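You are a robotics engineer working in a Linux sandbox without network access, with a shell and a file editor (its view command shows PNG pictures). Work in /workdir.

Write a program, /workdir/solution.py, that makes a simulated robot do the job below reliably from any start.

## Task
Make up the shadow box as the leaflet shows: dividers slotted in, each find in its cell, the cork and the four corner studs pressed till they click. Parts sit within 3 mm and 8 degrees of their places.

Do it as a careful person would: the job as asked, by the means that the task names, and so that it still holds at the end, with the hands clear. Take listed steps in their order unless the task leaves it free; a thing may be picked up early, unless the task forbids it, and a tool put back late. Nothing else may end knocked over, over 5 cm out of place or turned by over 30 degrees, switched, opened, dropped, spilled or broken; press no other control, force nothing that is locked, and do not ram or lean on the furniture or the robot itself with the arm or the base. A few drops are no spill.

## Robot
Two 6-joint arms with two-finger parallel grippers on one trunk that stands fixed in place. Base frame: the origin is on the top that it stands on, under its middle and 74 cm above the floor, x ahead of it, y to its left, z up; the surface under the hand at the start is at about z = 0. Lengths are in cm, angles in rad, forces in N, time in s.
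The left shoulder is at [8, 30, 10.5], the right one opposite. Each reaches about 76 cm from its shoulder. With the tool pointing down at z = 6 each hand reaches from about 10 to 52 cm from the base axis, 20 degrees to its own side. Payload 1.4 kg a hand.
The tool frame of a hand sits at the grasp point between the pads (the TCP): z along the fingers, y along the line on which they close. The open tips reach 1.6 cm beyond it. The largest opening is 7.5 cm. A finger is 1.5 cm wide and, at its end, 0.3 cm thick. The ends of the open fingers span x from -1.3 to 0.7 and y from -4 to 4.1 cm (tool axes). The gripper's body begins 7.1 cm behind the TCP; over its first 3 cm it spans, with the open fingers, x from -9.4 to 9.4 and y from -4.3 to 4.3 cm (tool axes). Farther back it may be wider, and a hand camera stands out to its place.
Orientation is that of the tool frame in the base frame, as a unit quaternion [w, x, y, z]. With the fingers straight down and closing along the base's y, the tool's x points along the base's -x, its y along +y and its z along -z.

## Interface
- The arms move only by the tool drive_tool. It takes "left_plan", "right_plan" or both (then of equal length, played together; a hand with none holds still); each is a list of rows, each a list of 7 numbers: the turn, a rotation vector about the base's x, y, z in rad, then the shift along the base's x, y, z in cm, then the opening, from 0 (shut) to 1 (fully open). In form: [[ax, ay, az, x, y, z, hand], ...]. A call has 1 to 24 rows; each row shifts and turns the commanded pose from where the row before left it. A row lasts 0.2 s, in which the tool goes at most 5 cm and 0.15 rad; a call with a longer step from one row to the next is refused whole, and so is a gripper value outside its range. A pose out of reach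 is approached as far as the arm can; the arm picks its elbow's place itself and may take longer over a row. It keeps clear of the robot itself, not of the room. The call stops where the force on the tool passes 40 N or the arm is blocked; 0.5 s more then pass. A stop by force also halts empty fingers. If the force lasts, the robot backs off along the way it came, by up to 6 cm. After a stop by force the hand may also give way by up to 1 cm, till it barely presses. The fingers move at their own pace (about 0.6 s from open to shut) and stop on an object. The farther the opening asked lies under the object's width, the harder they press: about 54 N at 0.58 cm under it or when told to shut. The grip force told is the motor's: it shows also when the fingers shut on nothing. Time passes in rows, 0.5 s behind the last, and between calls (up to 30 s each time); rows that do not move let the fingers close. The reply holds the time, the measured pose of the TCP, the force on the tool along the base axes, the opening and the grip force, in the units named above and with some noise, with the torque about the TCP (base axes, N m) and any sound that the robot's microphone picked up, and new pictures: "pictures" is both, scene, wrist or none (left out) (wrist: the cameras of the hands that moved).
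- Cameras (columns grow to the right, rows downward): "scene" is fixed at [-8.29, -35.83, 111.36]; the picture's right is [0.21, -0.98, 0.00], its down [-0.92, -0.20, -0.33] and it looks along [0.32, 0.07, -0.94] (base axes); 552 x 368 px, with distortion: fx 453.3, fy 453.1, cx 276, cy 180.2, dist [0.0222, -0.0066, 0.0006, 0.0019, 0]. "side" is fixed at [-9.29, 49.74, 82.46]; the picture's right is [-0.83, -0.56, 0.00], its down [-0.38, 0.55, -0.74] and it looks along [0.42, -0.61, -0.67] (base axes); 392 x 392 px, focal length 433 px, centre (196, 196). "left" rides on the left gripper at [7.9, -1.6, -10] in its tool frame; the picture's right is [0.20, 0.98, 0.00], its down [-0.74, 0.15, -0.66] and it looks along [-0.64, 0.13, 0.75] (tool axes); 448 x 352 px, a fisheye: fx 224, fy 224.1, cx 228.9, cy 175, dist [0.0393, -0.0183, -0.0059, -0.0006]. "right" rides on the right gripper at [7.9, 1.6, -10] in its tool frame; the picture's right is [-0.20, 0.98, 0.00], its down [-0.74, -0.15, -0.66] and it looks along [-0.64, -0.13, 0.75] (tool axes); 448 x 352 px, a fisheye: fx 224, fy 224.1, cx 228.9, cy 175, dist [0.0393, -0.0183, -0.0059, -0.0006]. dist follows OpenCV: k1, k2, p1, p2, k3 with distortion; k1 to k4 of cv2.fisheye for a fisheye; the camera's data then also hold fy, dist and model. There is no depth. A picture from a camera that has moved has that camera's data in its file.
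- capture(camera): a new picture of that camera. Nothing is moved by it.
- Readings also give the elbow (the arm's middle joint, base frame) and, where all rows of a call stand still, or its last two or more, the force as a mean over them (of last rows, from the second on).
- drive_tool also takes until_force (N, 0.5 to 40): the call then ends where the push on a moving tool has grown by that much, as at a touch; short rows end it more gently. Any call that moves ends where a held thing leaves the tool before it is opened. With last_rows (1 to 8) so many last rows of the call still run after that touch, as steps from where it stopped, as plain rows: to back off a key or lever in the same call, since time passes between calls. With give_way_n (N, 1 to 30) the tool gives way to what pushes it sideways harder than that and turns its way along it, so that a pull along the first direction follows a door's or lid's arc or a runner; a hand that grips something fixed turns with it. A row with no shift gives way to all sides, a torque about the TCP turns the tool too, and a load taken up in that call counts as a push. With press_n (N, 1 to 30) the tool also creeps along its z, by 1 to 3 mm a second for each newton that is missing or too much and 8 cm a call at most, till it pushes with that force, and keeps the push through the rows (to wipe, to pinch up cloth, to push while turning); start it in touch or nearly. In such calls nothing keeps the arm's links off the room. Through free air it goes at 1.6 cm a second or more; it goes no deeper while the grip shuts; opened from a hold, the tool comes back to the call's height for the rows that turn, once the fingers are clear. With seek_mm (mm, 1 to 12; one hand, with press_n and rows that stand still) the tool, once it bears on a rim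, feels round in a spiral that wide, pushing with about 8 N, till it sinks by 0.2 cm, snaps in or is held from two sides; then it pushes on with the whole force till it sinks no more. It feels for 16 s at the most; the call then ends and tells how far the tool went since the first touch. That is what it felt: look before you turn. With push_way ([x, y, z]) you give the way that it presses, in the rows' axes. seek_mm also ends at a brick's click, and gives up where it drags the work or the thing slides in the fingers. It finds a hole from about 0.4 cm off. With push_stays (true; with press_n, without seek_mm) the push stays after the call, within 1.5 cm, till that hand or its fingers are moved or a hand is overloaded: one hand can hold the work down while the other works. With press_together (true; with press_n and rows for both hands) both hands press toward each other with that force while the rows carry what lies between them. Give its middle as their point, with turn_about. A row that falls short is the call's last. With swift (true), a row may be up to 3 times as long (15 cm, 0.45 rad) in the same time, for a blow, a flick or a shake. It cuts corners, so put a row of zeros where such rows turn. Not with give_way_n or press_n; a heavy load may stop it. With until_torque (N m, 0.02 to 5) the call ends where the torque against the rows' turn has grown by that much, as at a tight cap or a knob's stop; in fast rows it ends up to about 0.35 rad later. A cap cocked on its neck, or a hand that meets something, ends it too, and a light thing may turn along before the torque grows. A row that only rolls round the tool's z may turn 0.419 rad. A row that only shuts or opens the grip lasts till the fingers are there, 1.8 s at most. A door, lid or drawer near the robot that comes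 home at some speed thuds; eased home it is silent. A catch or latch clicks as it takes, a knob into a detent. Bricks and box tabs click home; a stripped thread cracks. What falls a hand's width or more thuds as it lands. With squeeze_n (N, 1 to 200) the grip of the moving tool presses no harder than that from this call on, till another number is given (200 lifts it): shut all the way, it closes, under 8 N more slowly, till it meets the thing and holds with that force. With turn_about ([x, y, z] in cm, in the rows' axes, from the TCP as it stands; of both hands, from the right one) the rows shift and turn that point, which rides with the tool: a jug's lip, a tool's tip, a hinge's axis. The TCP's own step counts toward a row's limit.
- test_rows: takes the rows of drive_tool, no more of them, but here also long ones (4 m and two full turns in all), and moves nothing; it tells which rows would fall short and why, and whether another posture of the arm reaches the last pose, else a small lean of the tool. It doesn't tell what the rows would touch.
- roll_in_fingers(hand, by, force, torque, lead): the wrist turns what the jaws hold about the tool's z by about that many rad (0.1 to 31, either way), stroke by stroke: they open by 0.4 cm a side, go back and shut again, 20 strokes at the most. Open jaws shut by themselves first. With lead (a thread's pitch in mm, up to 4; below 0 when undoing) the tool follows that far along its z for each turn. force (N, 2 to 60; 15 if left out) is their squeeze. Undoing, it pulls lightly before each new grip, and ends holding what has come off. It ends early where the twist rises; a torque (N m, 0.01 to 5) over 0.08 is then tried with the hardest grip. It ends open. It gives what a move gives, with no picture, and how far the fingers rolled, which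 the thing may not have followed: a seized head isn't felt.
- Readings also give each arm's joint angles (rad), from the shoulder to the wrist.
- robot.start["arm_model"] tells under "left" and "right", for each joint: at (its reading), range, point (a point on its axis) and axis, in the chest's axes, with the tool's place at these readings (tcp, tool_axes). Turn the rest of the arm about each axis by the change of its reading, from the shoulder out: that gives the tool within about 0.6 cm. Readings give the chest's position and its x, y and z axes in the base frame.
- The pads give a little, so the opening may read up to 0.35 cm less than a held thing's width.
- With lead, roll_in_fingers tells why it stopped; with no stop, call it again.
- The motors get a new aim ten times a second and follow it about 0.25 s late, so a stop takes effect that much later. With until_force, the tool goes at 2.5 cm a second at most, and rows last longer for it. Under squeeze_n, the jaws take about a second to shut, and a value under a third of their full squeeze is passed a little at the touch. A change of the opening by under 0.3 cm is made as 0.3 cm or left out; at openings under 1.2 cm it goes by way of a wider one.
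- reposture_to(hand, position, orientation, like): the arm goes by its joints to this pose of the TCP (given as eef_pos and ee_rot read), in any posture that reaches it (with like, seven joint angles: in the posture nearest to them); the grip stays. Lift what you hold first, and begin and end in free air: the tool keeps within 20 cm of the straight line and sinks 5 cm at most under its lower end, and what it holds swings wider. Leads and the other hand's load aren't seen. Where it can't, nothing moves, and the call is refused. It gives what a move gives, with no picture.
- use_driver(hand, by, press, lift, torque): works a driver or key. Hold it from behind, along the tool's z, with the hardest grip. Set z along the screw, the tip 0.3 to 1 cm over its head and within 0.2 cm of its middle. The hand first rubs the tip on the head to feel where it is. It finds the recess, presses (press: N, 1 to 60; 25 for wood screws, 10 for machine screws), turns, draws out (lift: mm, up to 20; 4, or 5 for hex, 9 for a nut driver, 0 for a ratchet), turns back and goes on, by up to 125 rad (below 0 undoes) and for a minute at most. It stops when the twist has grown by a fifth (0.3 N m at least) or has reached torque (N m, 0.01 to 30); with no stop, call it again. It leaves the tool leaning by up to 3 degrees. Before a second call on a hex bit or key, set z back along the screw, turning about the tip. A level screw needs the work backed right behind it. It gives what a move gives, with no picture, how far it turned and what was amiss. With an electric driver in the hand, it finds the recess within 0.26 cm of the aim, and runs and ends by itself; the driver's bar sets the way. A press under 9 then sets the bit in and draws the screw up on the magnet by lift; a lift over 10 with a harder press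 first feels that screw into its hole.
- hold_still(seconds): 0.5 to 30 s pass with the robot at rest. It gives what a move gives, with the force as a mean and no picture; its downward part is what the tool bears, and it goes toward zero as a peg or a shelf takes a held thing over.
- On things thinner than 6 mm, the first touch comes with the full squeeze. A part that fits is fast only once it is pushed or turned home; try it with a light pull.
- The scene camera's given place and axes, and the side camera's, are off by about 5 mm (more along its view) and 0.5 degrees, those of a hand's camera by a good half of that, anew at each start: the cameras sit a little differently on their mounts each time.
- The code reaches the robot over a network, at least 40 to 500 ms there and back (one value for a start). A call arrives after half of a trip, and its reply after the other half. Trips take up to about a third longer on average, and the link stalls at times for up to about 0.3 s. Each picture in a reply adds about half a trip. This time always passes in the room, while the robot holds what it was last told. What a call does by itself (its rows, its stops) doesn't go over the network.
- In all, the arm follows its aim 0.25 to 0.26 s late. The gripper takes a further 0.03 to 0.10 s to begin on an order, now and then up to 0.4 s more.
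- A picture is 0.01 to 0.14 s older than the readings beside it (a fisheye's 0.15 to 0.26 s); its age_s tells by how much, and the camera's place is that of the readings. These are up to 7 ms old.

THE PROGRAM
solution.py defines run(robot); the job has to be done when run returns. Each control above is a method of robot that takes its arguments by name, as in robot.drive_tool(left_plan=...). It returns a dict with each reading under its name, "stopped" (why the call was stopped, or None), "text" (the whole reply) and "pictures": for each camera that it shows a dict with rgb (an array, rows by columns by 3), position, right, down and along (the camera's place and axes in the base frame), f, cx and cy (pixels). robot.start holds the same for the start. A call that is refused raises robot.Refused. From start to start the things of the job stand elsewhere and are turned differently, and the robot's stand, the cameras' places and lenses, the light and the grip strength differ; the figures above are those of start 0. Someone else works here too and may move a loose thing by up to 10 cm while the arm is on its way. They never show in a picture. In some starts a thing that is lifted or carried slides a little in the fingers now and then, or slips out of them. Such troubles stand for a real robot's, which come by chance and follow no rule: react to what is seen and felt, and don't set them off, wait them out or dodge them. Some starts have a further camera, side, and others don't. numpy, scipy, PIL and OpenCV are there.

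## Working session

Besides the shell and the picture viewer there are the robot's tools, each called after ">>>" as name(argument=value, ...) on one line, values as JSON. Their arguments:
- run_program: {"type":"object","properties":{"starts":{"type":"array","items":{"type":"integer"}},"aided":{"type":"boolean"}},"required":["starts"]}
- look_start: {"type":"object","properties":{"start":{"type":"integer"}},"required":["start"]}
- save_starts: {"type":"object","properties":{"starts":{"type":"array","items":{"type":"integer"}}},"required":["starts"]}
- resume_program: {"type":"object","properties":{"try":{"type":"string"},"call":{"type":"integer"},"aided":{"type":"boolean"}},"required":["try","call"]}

Start 0 reads:
time: 0.0
left_eef_pos: [39.66, 29.69, 11.7]
left_ee_rot: [-0.007, 0.0, 1.0, -0.002]
left_force: [0.7, -0.6, -0.4]
left_wrist_torque: [-0.05, -0.01, 0.05]
left_opening: 7.49
left_finger_force: 0.0
left_joint angles: [0.007, 0.438, 0.0, 1.321, 1.395, 1.567, 0.007]
left_elbow: [19.18, 29.9, 34.41]
right_eef_pos: [39.63, -29.66, 12.22]
right_ee_rot: [-0.013, 0.0, 1.0, 0.002]
right_force: [-0.7, 0.0, 0.1]
right_wrist_torque: [0.03, -0.02, 0.02]
right_opening: 7.49
right_finger_force: 0.0
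right_joint angles: [0.007, 0.452, 0.0, 1.286, 1.431, 1.566, 0.007]
right_elbow: [19.5, -29.9, 34.3]
chest position: [-0.0, 0.01, 10.51]
chest axes: [[1.0, 0.0, 0.0], [0.0, 1.0, 0.0], [0.0, 0.0, 1.0]]
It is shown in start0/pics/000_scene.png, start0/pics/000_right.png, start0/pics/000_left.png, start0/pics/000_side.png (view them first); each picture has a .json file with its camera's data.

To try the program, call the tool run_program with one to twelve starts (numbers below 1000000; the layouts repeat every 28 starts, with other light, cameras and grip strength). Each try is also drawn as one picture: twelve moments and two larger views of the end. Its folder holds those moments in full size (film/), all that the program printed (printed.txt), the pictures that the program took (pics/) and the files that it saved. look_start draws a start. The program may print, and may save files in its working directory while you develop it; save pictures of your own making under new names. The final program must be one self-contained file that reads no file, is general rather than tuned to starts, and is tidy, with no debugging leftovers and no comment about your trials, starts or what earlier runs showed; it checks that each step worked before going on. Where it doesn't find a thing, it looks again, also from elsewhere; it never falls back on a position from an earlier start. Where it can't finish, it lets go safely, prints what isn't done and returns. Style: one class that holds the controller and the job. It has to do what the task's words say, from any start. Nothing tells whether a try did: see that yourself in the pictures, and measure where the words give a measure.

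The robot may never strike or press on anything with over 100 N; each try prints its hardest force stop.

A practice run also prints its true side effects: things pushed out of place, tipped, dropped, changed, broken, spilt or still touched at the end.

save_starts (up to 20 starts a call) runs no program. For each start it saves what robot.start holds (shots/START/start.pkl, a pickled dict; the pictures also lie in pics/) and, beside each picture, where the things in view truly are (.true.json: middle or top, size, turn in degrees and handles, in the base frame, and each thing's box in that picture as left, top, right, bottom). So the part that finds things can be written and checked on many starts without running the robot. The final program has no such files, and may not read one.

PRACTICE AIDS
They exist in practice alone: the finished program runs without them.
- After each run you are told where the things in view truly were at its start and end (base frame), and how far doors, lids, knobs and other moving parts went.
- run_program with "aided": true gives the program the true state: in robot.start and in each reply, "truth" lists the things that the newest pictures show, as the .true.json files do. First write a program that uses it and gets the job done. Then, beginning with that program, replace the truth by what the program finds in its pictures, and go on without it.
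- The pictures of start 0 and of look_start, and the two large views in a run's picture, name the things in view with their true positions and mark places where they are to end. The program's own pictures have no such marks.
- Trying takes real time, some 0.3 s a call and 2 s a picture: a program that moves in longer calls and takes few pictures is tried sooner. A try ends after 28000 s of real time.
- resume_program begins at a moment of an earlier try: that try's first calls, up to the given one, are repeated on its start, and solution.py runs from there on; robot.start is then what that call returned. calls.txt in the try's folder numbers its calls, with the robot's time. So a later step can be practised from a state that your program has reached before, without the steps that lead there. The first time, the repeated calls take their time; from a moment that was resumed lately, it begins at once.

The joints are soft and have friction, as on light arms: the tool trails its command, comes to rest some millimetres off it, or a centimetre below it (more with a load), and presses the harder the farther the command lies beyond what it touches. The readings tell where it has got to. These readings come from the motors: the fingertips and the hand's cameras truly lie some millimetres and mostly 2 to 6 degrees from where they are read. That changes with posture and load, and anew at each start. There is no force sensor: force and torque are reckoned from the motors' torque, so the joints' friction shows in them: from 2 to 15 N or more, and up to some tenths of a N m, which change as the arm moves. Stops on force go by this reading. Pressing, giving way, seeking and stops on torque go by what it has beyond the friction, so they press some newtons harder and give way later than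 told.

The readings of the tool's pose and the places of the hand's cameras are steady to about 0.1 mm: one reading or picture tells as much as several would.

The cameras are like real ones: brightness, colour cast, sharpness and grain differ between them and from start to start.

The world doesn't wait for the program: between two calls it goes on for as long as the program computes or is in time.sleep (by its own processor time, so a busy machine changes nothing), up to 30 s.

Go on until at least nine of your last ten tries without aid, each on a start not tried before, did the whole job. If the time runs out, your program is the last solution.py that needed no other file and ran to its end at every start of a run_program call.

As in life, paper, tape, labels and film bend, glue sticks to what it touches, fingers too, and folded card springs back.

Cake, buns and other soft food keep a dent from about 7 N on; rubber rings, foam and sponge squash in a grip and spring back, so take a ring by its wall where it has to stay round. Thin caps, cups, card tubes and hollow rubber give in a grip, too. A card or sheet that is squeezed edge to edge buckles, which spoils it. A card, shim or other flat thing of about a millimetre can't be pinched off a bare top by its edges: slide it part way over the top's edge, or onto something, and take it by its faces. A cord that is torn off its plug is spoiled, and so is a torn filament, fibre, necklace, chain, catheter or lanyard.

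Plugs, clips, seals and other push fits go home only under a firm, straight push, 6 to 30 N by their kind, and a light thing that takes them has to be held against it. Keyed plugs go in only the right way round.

```bash
cd /workdir; ls -laR . | head -50; cat start0/pics/*.json; nproc; free -g; python3 -c "import cv2, scipy, numpy; print(cv2.__version__, scipy.__version__, numpy.__version__)"
```

```text
.:
total 16
drwxr-xr-x  4 agent agent 4096 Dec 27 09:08 .
drwxr-xr-x 22 root  root  4096 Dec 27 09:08 ..
drwxr-xr-x  2 agent agent 4096 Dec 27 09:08 pics
drwxr-xr-x  3 agent agent 4096 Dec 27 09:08 start0

./pics:
total 8
drwxr-xr-x 2 agent agent 4096 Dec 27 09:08 .
drwxr-xr-x 4 agent agent 4096 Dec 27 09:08 ..

./start0:
total 12
drwxr-xr-x 3 agent agent 4096 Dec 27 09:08 .
drwxr-xr-x 4 agent agent 4096 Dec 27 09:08 ..
drwxr-xr-x 2 agent agent 4096 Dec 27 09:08 pics

./start0/pics:
total 1004
drwxr-xr-x 2 agent agent   4096 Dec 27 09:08 .
drwxr-xr-x 3 agent agent   4096 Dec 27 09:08 ..
-rw-r--r-- 1 agent agent    272 Jan  1  1970 000_left.json
-rw-r--r-- 1 agent agent 200513 Jan  1  1970 000_left.png
-rw-r--r-- 1 agent agent    274 Jan  1  1970 000_right.json
-rw-r--r-- 1 agent agent 218235 Jan  1  1970 000_right.png
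-rw-r--r-- 1 agent agent    274 Jan  1  1970 000_scene.json
-rw-r--r-- 1 agent agent 324717 Jan  1  1970 000_scene.png
-rw-r--r-- 1 agent agent    196 Jan  1  1970 000_side.json
-rw-r--r-- 1 agent agent 253492 Jan  1  1970 000_side.png
{"position": [31.92, 28.13, 21.9], "right": [-0.2042, 0.9789, 0.0007], "down": [0.7466, 0.1554, 0.6469], "along": [0.6331, 0.1326, -0.7626], "f": 224.0, "cx": 228.9, "cy": 175.0, "fy": 224.1, "dist": [0.0393, -0.0183, -0.0059, -0.0006], "model": "fisheye", "age_s": 0.189}{"position": [31.94, -28.02, 22.4], "right": [0.2019, 0.9794, 0.0004], "down": [0.7553, -0.1559, 0.6366], "along": [0.6235, -0.1282, -0.7713], "f": 224.0, "cx": 228.9, "cy": 175.0, "fy": 224.1, "dist": [0.0393, -0.0183, -0.0059, -0.0006], "model": "fisheye", "age_s": 0.187}{"position": [-8.29, -35.83, 111.36], "right": [0.2065, -0.9784, 0.0], "down": [-0.9245, -0.1951, -0.3274], "along": [0.3203, 0.0676, -0.9449], "f": 453.3, "cx": 276.0, "cy": 180.2, "fy": 453.1, "dist": [0.0222, -0.0066, 0.0006, 0.0019, 0], "model": "radial", "age_s": 0.04}{"position": [-9.29, 49.74, 82.46], "right": [-0.8261, -0.5635, 0.0], "down": [-0.3767, 0.5523, -0.7437], "along": [0.4191, -0.6144, -0.6685], "f": 433.4, "cx": 196.0, "cy": 196.0, "age_s": 0.055}2
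               total        used        free      shared  buff/cache   available
Mem:               3           0           3           0           0           3
Swap:              0           0           0
4.12.0 1.16.1 2.3.5
```

View /workdir/start0/pics/000_scene.png

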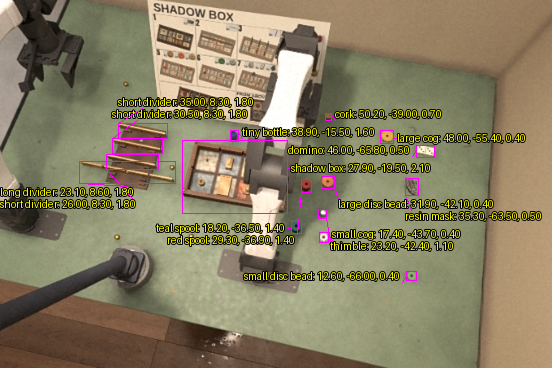

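View /workdir/start0/pics/000_right.png

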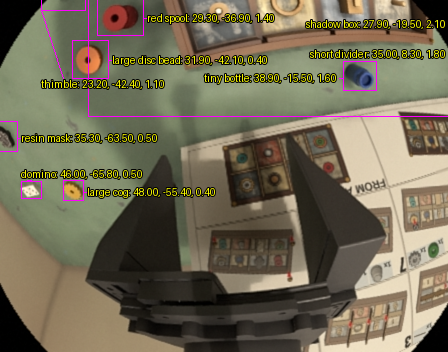

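View /workdir/start0/pics/000_left.png

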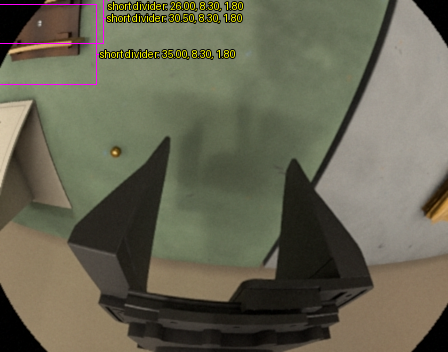

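View /workdir/start0/pics/000_side.png

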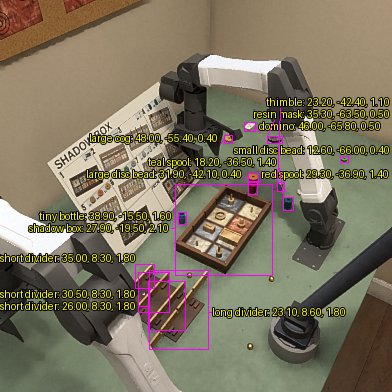

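>>> save_starts(starts=[0,1,2,3,4,5,6,7,8,9,10,11,12,13])

```text
shots/0: start.pkl, pics/000_scene.true.json, pics/000_right.true.json, pics/000_left.true.json, pics/000_side.true.json
shots/1: start.pkl, pics/000_scene.true.json, pics/000_right.true.json, pics/000_left.true.json, pics/000_side.true.json
shots/2: start.pkl, pics/000_scene.true.json, pics/000_right.true.json, pics/000_left.true.json, pics/000_side.true.json
shots/3: start.pkl, pics/000_scene.true.json, pics/000_right.true.json, pics/000_left.true.json, pics/000_side.true.json
shots/4: start.pkl, pics/000_scene.true.json, pics/000_right.true.json, pics/000_left.true.json, pics/000_side.true.json
shots/5: start.pkl, pics/000_scene.true.json, pics/000_right.true.json, pics/000_left.true.json, pics/000_side.true.json
shots/6: start.pkl, pics/000_scene.true.json, pics/000_right.true.json, pics/000_left.true.json, pics/000_side.true.json
shots/7: start.pkl, pics/000_scene.true.json, pics/000_right.true.json, pics/000_left.true.json, pics/000_side.true.json
shots/8: start.pkl, pics/000_scene.true.json, pics/000_right.true.json, pics/000_left.true.json, pics/000_side.true.json
shots/9: start.pkl, pics/000_scene.true.json, pics/000_right.true.json, pics/000_left.true.json, pics/000_side.true.json
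shots/10: start.pkl, pics/000_scene.true.json, pics/000_right.true.json, pics/000_left.true.json, pics/000_side.true.json
shots/11: start.pkl, pics/000_scene.true.json, pics/000_right.true.json, pics/000_left.true.json, pics/000_side.true.json
shots/12: start.pkl, pics/000_scene.true.json, pics/000_right.true.json, pics/000_left.true.json, pics/000_side.true.json
shots/13: start.pkl, pics/000_scene.true.json, pics/000_right.true.json, pics/000_left.true.json, pics/000_side.true.json
```

>>> save_starts(starts=[14,15,16,17,18,19,20,21,22,23,24,25,26,27])

```text
shots/14: start.pkl, pics/000_scene.true.json, pics/000_right.true.json, pics/000_left.true.json, pics/000_side.true.json
shots/15: start.pkl, pics/000_scene.true.json, pics/000_right.true.json, pics/000_left.true.json, pics/000_side.true.json
shots/16: start.pkl, pics/000_scene.true.json, pics/000_right.true.json, pics/000_left.true.json, pics/000_side.true.json
shots/17: start.pkl, pics/000_scene.true.json, pics/000_right.true.json, pics/000_left.true.json, pics/000_side.true.json
shots/18: start.pkl, pics/000_scene.true.json, pics/000_right.true.json, pics/000_left.true.json, pics/000_side.true.json
shots/19: start.pkl, pics/000_scene.true.json, pics/000_right.true.json, pics/000_left.true.json, pics/000_side.true.json
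shots/20: start.pkl, pics/000_scene.true.json, pics/000_right.true.json, pics/000_left.true.json, pics/000_side.true.json
shots/21: start.pkl, pics/000_scene.true.json, pics/000_right.true.json, pics/000_left.true.json, pics/000_side.true.json
shots/22: start.pkl, pics/000_scene.true.json, pics/000_right.true.json, pics/000_left.true.json, pics/000_side.true.json
shots/23: start.pkl, pics/000_scene.true.json, pics/000_right.true.json, pics/000_left.true.json, pics/000_side.true.json
shots/24: start.pkl, pics/000_scene.true.json, pics/000_right.true.json, pics/000_left.true.json, pics/000_side.true.json
shots/25: start.pkl, pics/000_scene.true.json, pics/000_right.true.json, pics/000_left.true.json, pics/000_side.true.json
shots/26: start.pkl, pics/000_scene.true.json, pics/000_right.true.json, pics/000_left.true.json, pics/000_side.true.json
shots/27: start.pkl, pics/000_scene.true.json, pics/000_right.true.json, pics/000_left.true.json, pics/000_side.true.json
```

```bash
cd /workdir; ls -R shots/0 shots/1; cat shots/0/pics/000_scene.true.json; echo; python3 -c "
import pickle
d=pickle.load(open('shots/0/start.pkl','rb'))
for k,v in d.items():
    if k=='pictures':
        for c,p in v.items(): print(c,{a:(b if a!='rgb' else b.shape) for a,b in p.items()})
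    else: print(k,':',v)
"
```

```text
shots/0:
pics
start.pkl

shots/0/pics:
000_left.json
000_left.png
000_left.true.json
000_right.json
000_right.png
000_right.true.json
000_scene.json
000_scene.png
000_scene.true.json
000_side.json
000_side.png
000_side.true.json

shots/1:
pics
start.pkl

shots/1/pics:
000_left.json
000_left.png
000_left.true.json
000_right.json
000_right.png
000_right.true.json
000_scene.json
000_scene.png
000_scene.true.json
000_side.json
000_side.png
000_side.true.json
{"time_s": 0.0, "things": [{"name": "shadow box", "centre": [27.9, -19.5, 2.1], "size": [25.8, 14.4, 4.1], "yaw": -88.0, "tilt": 0, "foot_top_z": [0.0, 4.1], "box": [182, 140, 287, 213]}, {"name": "red spool", "centre": [29.3, -36.9, 1.4], "size": [2.4, 2.3, 2.8], "yaw": -178.0, "tilt": 0, "foot_top_z": [0.0, 2.8], "box": [301, 179, 311, 192]}, {"name": "teal spool", "centre": [18.2, -36.5, 1.4], "size": [2.4, 2.3, 2.8], "yaw": -89.0, "tilt": 0, "foot_top_z": [0.0, 2.8], "box": [291, 221, 301, 233]}, {"name": "tiny bottle", "centre": [38.9, -15.5, 1.6], "size": [2.0, 2.0, 3.1], "yaw": -158.0, "tilt": 0, "foot_top_z": [0.0, 3.1], "box": [230, 130, 238, 141]}, {"name": "large cog", "centre": [48.0, -55.4, 0.4], "size": [3.4, 3.4, 0.8], "yaw": -138.0, "tilt": 0, "foot_top_z": [0.0, 0.8], "box": [380, 130, 393, 143]}, {"name": "small cog", "centre": [17.4, -43.7, 0.4], "size": [2.3, 2.3, 0.8], "yaw": -81.0, "tilt": 0, "foot_top_z": [0.0, 0.8], "box": [319, 232, 328, 242]}, {"name": "large disc bead", "centre": [31.9, -42.1, 0.4], "size": [3.0, 3.0, 0.8], "yaw": 51.0, "tilt": 0, "foot_top_z": [0.0, 0.8], "box": [321, 176, 334, 188]}, {"name": "small disc bead", "centre": [12.6, -66.0, 0.4], "size": [2.1, 2.1, 0.8], "yaw": -165.0, "tilt": 0, "foot_top_z": [0.0, 0.8], "box": [406, 271, 416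, 280]}, {"name": "domino", "centre": [46.0, -65.8, 0.5], "size": [2.2, 4.4, 0.9], "yaw": 180.0, "tilt": 0, "foot_top_z": [0.0, 0.9], "box": [416, 145, 434, 157]}, {"name": "resin mask", "centre": [35.3, -63.5, 0.5], "size": [3.1, 4.6, 0.9], "yaw": 118.0, "tilt": 0, "foot_top_z": [0.0, 0.9], "box": [405, 178, 418, 195]}, {"name": "thimble", "centre": [23.2, -42.4, 1.1], "size": [1.8, 1.7, 2.2], "yaw": -77.0, "tilt": 0, "foot_top_z": [0.0, 2.2], "box": [318, 209, 326, 218]}, {"name": "long divider", "centre": [23.1, 8.6, 1.8], "size": [24.3, 0.4, 2.6], "yaw": -89.0, "tilt": 0, "foot_top_z": [0.5, 3.1], "box": [79, 161, 175, 183]}, {"name": "short divider", "centre": [26.0, 8.3, 1.8], "size": [12.9, 0.4, 2.6], "yaw": -90.0, "tilt": 0, "foot_top_z": [0.5, 3.1], "box": [106, 154, 158, 169]}, {"name": "short divider", "centre": [30.5, 8.3, 1.8], "size": [12.9, 0.4, 2.6], "yaw": -90.0, "tilt": 0, "foot_top_z": [0.5, 3.1], "box": [112, 138, 162, 153]}, {"name": "short divider", "centre": [35.0, 8.3, 1.8], "size": [12.9, 0.4, 2.6], "yaw": -90.0, "tilt": 0, "foot_top_z": [0.5, 3.1], "box": [118, 123, 167, 138]}, {"name": "cork", "centre": [50.2, -39.0, 0.7], "size": [1.6, 1.6, 1.4], "yaw": 82.0, "tilt": 0, "foot_top_z": [0.0, 1.4], "box": [325, 113, 331, 120]}]}
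stopped : None
text : time: 0.0
left_eef_pos: [39.66, 29.69, 11.7]
left_ee_rot: [-0.007, 0.0, 1.0, -0.002]
left_force: [0.7, -0.6, -0.4]
left_wrist_torque: [-0.05, -0.01, 0.05]
left_opening: 7.49
left_finger_force: 0.0
left_joint angles: [0.007, 0.438, 0.0, 1.321, 1.395, 1.567, 0.007]
left_elbow: [19.18, 29.9, 34.41]
right_eef_pos: [39.63, -29.66, 12.22]
right_ee_rot: [-0.013, 0.0, 1.0, 0.002]
right_force: [-0.7, 0.0, 0.1]
right_wrist_torque: [0.03, -0.02, 0.02]
right_opening: 7.49
right_finger_force: 0.0
right_joint angles: [0.007, 0.452, 0.0, 1.286, 1.431, 1.566, 0.007]
right_elbow: [19.5, -29.9, 34.3]
chest position: [-0.0, 0.01, 10.51]
chest axes: [[1.0, 0.0, 0.0], [0.0, 1.0, 0.0], [0.0, 0.0, 1.0]]
time : 0.0
left_eef_pos : [39.66, 29.69, 11.7]
left_ee_rot : [-0.007, 0.0, 1.0, -0.002]
left_force : [0.7, -0.6, -0.4]
left_wrist_torque : [-0.05, -0.01, 0.05]
left_opening : 7.49
left_finger_force : 0.0
left_joint angles : [0.007, 0.438, 0.0, 1.321, 1.395, 1.567, 0.007]
left_elbow : [19.18, 29.9, 34.41]
right_eef_pos : [39.63, -29.66, 12.22]
right_ee_rot : [-0.013, 0.0, 1.0, 0.002]
right_force : [-0.7, 0.0, 0.1]
right_wrist_torque : [0.03, -0.02, 0.02]
right_opening : 7.49
right_finger_force : 0.0
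right_joint angles : [0.007, 0.452, 0.0, 1.286, 1.431, 1.566, 0.007]
right_elbow : [19.5, -29.9, 34.3]
chest position : [-0.0, 0.01, 10.51]
chest axes : [[1.0, 0.0, 0.0], [0.0, 1.0, 0.0], [0.0, 0.0, 1.0]]
scene {'position': array([ -8.29, -35.83, 111.36]), 'right': array([ 0.2065, -0.9784,  0.    ]), 'down': array([-0.9245, -0.1951, -0.3274]), 'along': array([ 0.3203,  0.0676, -0.9449]), 'f': 453.3, 'cx': 276.0, 'cy': 180.2, 'fy': 453.1, 'dist': array([ 0.0222, -0.0066,  0.0006,  0.0019,  0.    ]), 'model': 'radial', 'age_s': 0.04, 'rgb': (368, 552, 3)}
right {'position': array([ 31.94, -28.02,  22.4 ]), 'right': array([2.019e-01, 9.794e-01, 4.000e-04]), 'down': array([ 0.7553, -0.1559,  0.6366]), 'along': array([ 0.6235, -0.1282, -0.7713]), 'f': 224.0, 'cx': 228.9, 'cy': 175.0, 'fy': 224.1, 'dist': array([ 0.0393, -0.0183, -0.0059, -0.0006]), 'model': 'fisheye', 'age_s': 0.187, 'rgb': (352, 448, 3)}
left {'position': array([31.92, 28.13, 21.9 ]), 'right': array([-2.042e-01,  9.789e-01,  7.000e-04]), 'down': array([0.7466, 0.1554, 0.6469]), 'along': array([ 0.6331,  0.1326, -0.7626]), 'f': 224.0, 'cx': 228.9, 'cy': 175.0, 'fy': 224.1, 'dist': array([ 0.0393, -0.0183, -0.0059, -0.0006]), 'model': 'fisheye', 'age_s': 0.189, 'rgb': (352, 448, 3)}
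side {'position': array([-9.29, 49.74, 82.46]), 'right': array([-0.8261, -0.5635,  0.    ]), 'down': array([-0.3767,  0.5523, -0.7437]), 'along': array([ 0.4191, -0.6144, -0.6685]), 'f': 433.4, 'cx': 196.0, 'cy': 196.0, 'age_s': 0.055, 'rgb': (392, 392, 3)}
arm_model : {'left': {'at': [0.00663, 0.43878, 0.0, 1.32209, 1.39504, 1.56765, 0.00716], 'range': [[-2.58309, 3.01942], [-1.53589, 2.05949], [0.0, 0.0], [0.03491, 3.05433], [-1.53589, 1.53589], [0.03491, 3.10669], [-2.05949, 2.05949]], 'point': [[6.0, 30.0, -4.09], [8.0, 29.98, 0.0], [8.0, 29.98, 0.0], [19.21, 29.91, 23.9], [44.41, 29.74, 25.17], [48.25, 29.72, 17.71], [44.25, 29.73, 14.24]], 'axis': [[0.0, 0.0, -1.0], [0.0066, 1.0, 0.0], [0.0, 0.0, 0.0], [0.0066, 1.0, 0.0], [0.0066, 1.0, 0.0], [0.9999, -0.0066, -0.0142], [0.0142, 0.0031, 0.9999]], 'slides': [False, False, False, False, False, False, False], 'tcp': [39.66, 29.69, 1.2], 'tool_axes': [[-0.9999, -0.0006, 0.0142], [-0.0006, 1.0, -0.0031], [-0.0142, -0.0031, -0.9999]]}, 'right': {'at': [0.00698, 0.45169, 0.0, 1.28561, 1.43117, 1.56643, 0.00663], 'range': [[-2.58309, 3.01942], [-1.53589, 2.05949], [0.0, 0.0], [0.03491, 3.05433], [-1.53589, 1.53589], [0.03491, 3.10669], [-2.05949, 2.05949]], 'point': [[6.0, -30.0, -4.09], [8.0, -29.98, 0.0], [8.0, -29.98, 0.0], [19.52, -29.9, 23.76], [44.68, -29.73, 25.61], [48.43, -29.7, 18.11], [44.38, -29.71, 14.69]], 'axis': [[0.0, 0.0, 1.0], [-0.007, 1.0, 0.0], [0.0, 0.0, 0.0], [-0.007, 1.0, 0.0], [-0.007, 1.0, 0.0], [-0.9996, -0.007, 0.027], [-0.027, 0.0043, -0.9996]], 'slides': [False, False, False, False, False, False, False], 'tcp': [39.63, -29.66, 1.71], 'tool_axes': [[-0.9996, -0.0005, 0.027], [-0.0004, 1.0, 0.0043], [-0.027, 0.0043, -0.9996]]}}
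```

```bash
cd /workdir; mkdir -p v tools; cat > tools/up.py <<'E'
import sys,cv2,numpy as np
def up(src,dst,s=3,box=None):
    im=cv2.imread(src)
    if box: im=im[box[1]:box[3],box[0]:box[2]]
    cv2.imwrite(dst,cv2.resize(im,None,fx=s,fy=s,interpolation=cv2.INTER_CUBIC))
if __name__=='__main__':
    a=sys.argv
    up(a[1],a[2],float(a[3]),[int(x) for x in a[4:8]] if len(a)>4 else None)
E
python3 tools/up.py shots/0/pics/000_scene.png v/a.png 3
python3 tools/up.py shots/0/pics/000_side.png v/b.png 3
python3 tools/up.py shots/0/pics/000_right.png v/c.png 3

```

```text
(no output)
```

View /workdir/v/a.png

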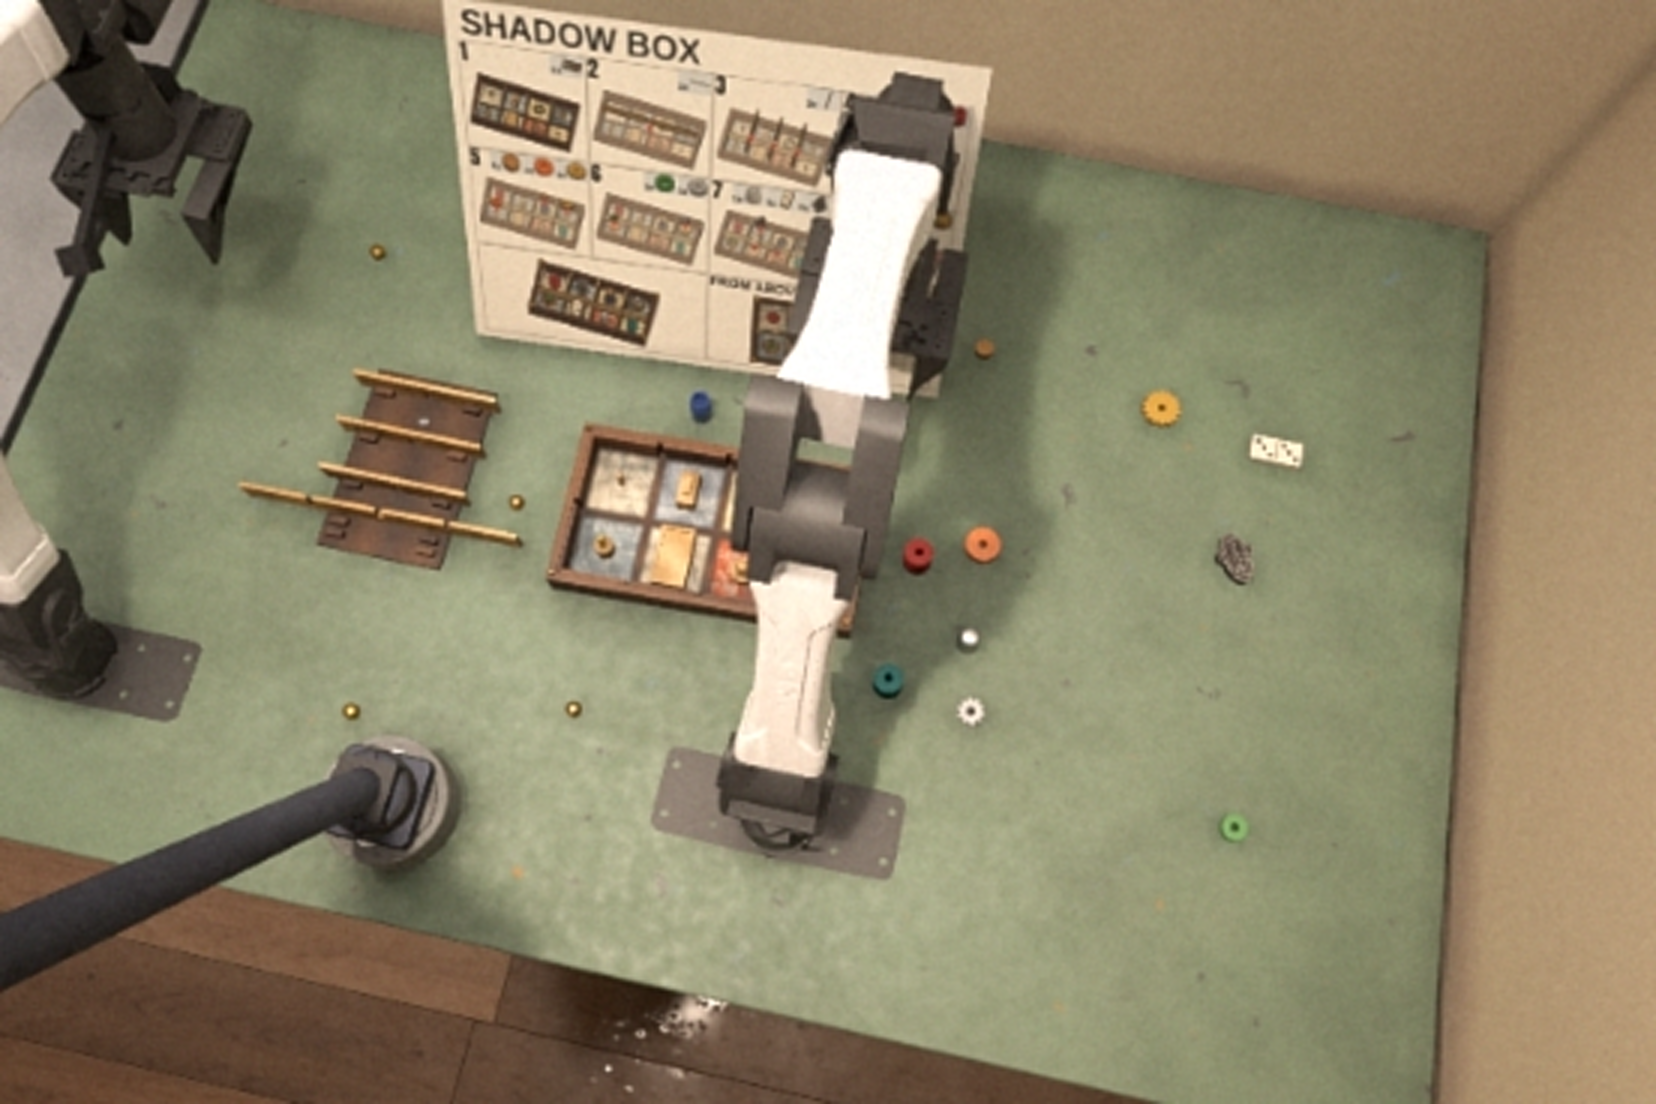

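View /workdir/v/b.png

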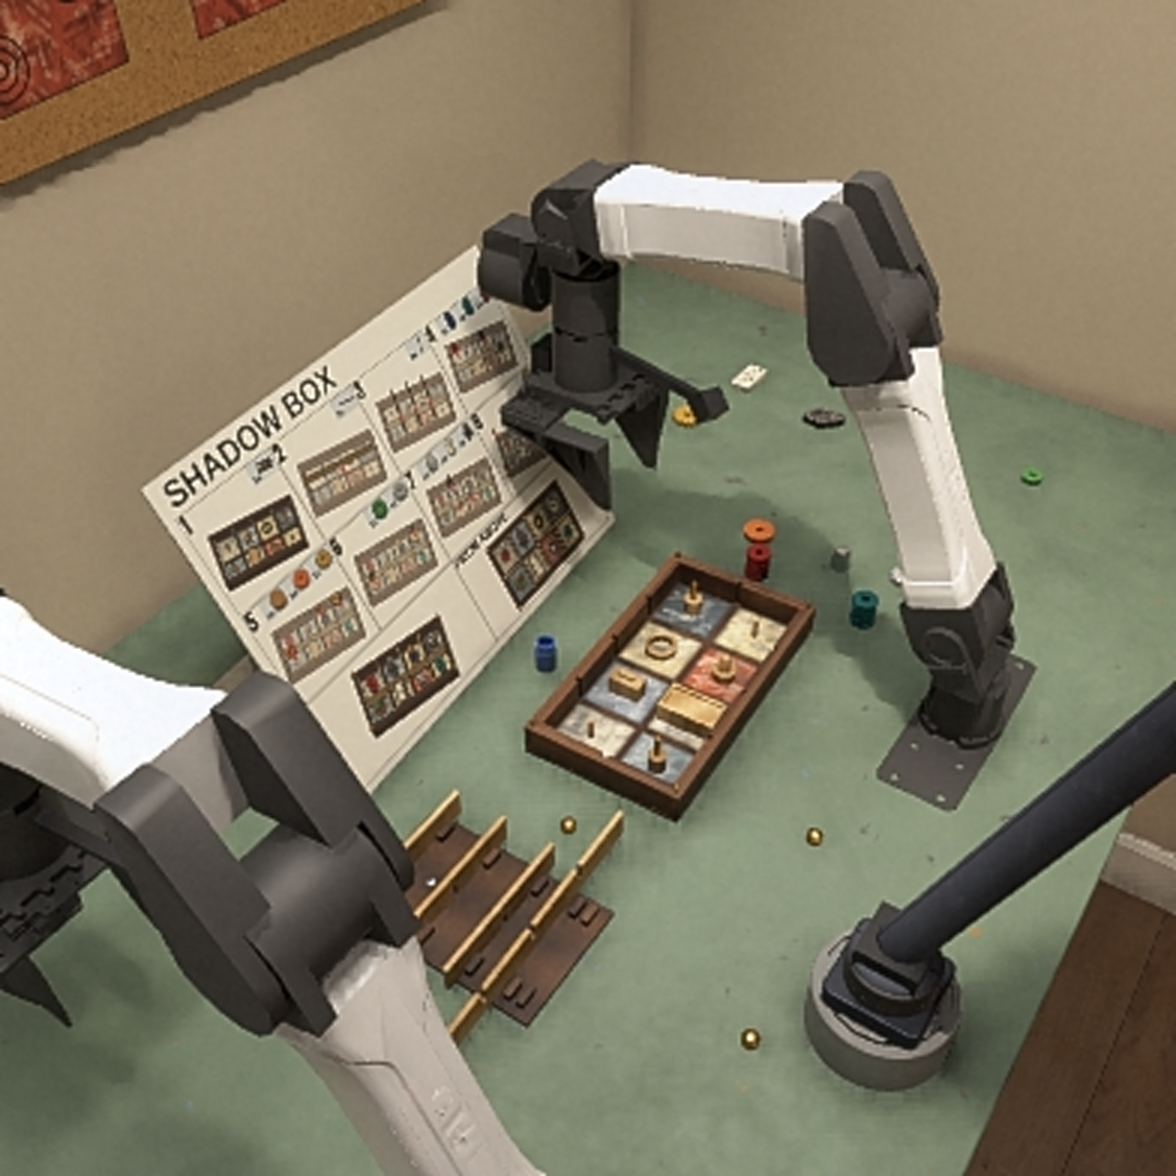

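View /workdir/v/c.png

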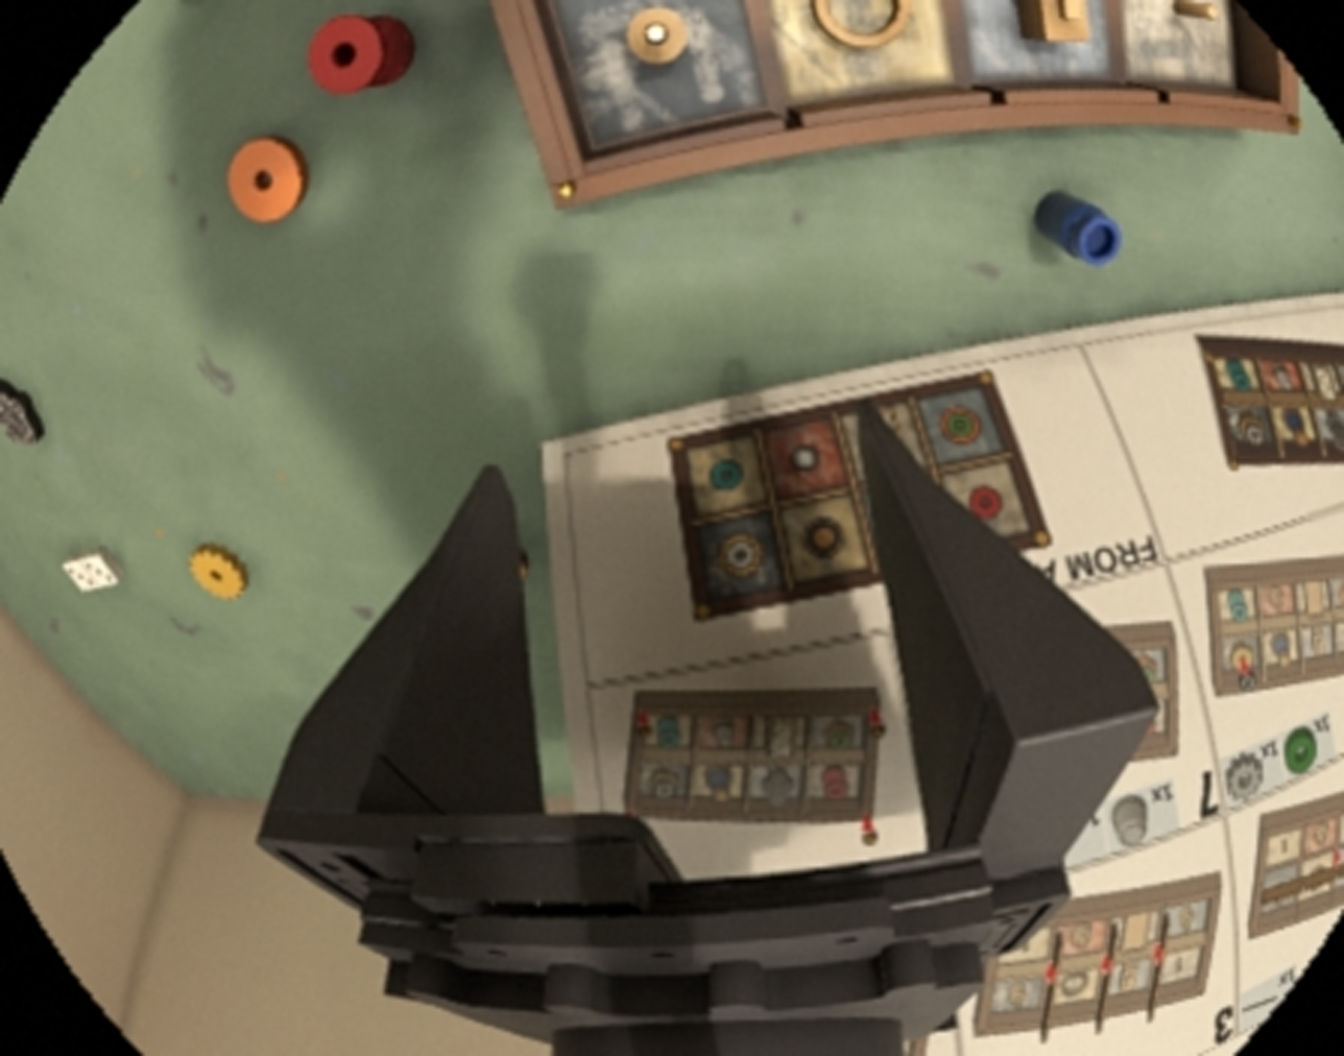

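```bash
cd /workdir; cat > tools/mont.py <<'E'
import sys,cv2,numpy as np
def mont(ims,cols,s=1,labels=None):
    ims=[cv2.imread(i) if isinstance(i,str) else i for i in ims]
    ims=[cv2.resize(i,None,fx=s,fy=s,interpolation=cv2.INTER_CUBIC) if s!=1 else i.copy() for i in ims]
    h=max(i.shape[0] for i in ims); w=max(i.shape[1] for i in ims)
    rows=(len(ims)+cols-1)//cols
    o=np.zeros((rows*h,cols*w,3),np.uint8)
    for k,i in enumerate(ims):
        if labels: cv2.putText(i,str(labels[k]),(4,16),0,0.55,(0,255,255),1,cv2.LINE_AA)
        o[k//cols*h:k//cols*h+i.shape[0],k%cols*w:k%cols*w+i.shape[1]]=i
    return o
if __name__=='__main__':
    a=sys.argv
    cv2.imwrite(a[1],mont(a[4:],int(a[2]),float(a[3]),[x.split('/')[-1][:-4] for x in a[4:]]))
E
python3 - <<'E'
import sys; sys.path.insert(0,'tools')
from mont import *
cv2.imwrite('v/a.png',mont([f'shots/{i}/pics/000_scene.png' for i in range(1,13)],3,1,list(range(1,13))))
cv2.imwrite('v/b.png',mont([f'shots/{i}/pics/000_scene.png' for i in range(13,28)],3,1,list(range(13,28))))
import json,glob
for i in range(28):
    T={}
    for f in glob.glob(f'shots/{i}/pics/*.true.json'):
        for t in json.load(open(f))['things']:
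            T[(t['name'],tuple(t['centre']))]=t
    print(i,len(T),'; '.join(f"{t['name']} {t['centre'][0]:.0f},{t['centre'][1]:.0f}"+(f" y{t['yaw']:.0f}" if t['name'] in('shadow box','long divider') else '') for t in T.values() if t['name'] in ('shadow box','long divider') or 'stud' in t['name'] or i<3))
E
```

```text
0 16 shadow box 28,-20 y-88; red spool 29,-37; teal spool 18,-36; tiny bottle 39,-16; large cog 48,-55; small cog 17,-44; large disc bead 32,-42; small disc bead 13,-66; domino 46,-66; resin mask 35,-64; thimble 23,-42; long divider 23,9 y-89; short divider 26,8; short divider 30,8; short divider 35,8; cork 50,-39
1 16 shadow box 28,-10 y-92; red spool 32,-44; teal spool 21,-28; tiny bottle 41,4; large cog 31,-39; small cog 29,-51; large disc bead 11,-44; small disc bead 22,-36; domino 40,-9; resin mask 42,-17; thimble 16,-6; long divider 22,18 y-90; short divider 26,18; short divider 30,18; short divider 35,18; cork 16,-30
2 16 shadow box 29,10 y-92; red spool 26,-32; teal spool 50,-23; tiny bottle 40,3; large cog 37,-8; small cog 40,16; large disc bead 31,-27; small disc bead 30,-12; domino 5,-8; resin mask 13,-19; thimble 15,-2; long divider 22,38 y-90; short divider 26,38; short divider 30,38; short divider 35,38; cork 36,-24
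3 16 shadow box 28,15 y-90; long divider 23,43 y-86
4 16 shadow box 21,-3 y168; long divider 16,23 y-90
5 16 shadow box 27,7 y-178; long divider 22,28 y-90
6 16 shadow box 27,14 y-87; long divider 22,43 y-90
7 16 shadow box 28,-20 y-90; long divider 22,8 y-90
8 16 shadow box 28,-10 y-90; long divider 22,18 y-90
9 16 shadow box 21,9 y-17; long divider 23,38 y-93
10 16 shadow box 28,-1 y-88; long divider 22,28 y-90; corner stud 42,-9
11 16 shadow box 27,-1 y-94; long divider 22,28 y-90
12 16 shadow box 26,-15 y-2; long divider 22,8 y-90
13 16 shadow box 27,-8 y-90; long divider 22,18 y-90
14 16 shadow box 30,-10 y-95; long divider 23,18 y-88
15 16 shadow box 30,21 y-81; long divider 22,48 y-90
16 16 shadow box 27,-4 y-86; long divider 22,28 y-90
17 16 shadow box 31,-2 y-97; long divider 22,28 y-90
18 16 shadow box 28,-10 y-90; long divider 22,18 y-90
19 16 shadow box 28,10 y-90; long divider 22,38 y-90
20 16 shadow box 23,-13 y-90; long divider 16,13 y-90; corner stud 30,2
21 16 shadow box 28,20 y-88; long divider 22,48 y-90
22 16 shadow box 27,11 y-83; long divider 23,38 y-92
23 16 shadow box 28,0 y-90; long divider 22,28 y-90
24 16 shadow box 31,9 y-165; long divider 23,38 y-94
25 16 shadow box 31,12 y-93; long divider 22,38 y-90
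26 16 shadow box 24,10 y-89; long divider 22,38 y-90
27 16 shadow box 26,-26 y-56; long divider 10,1 y-48
```

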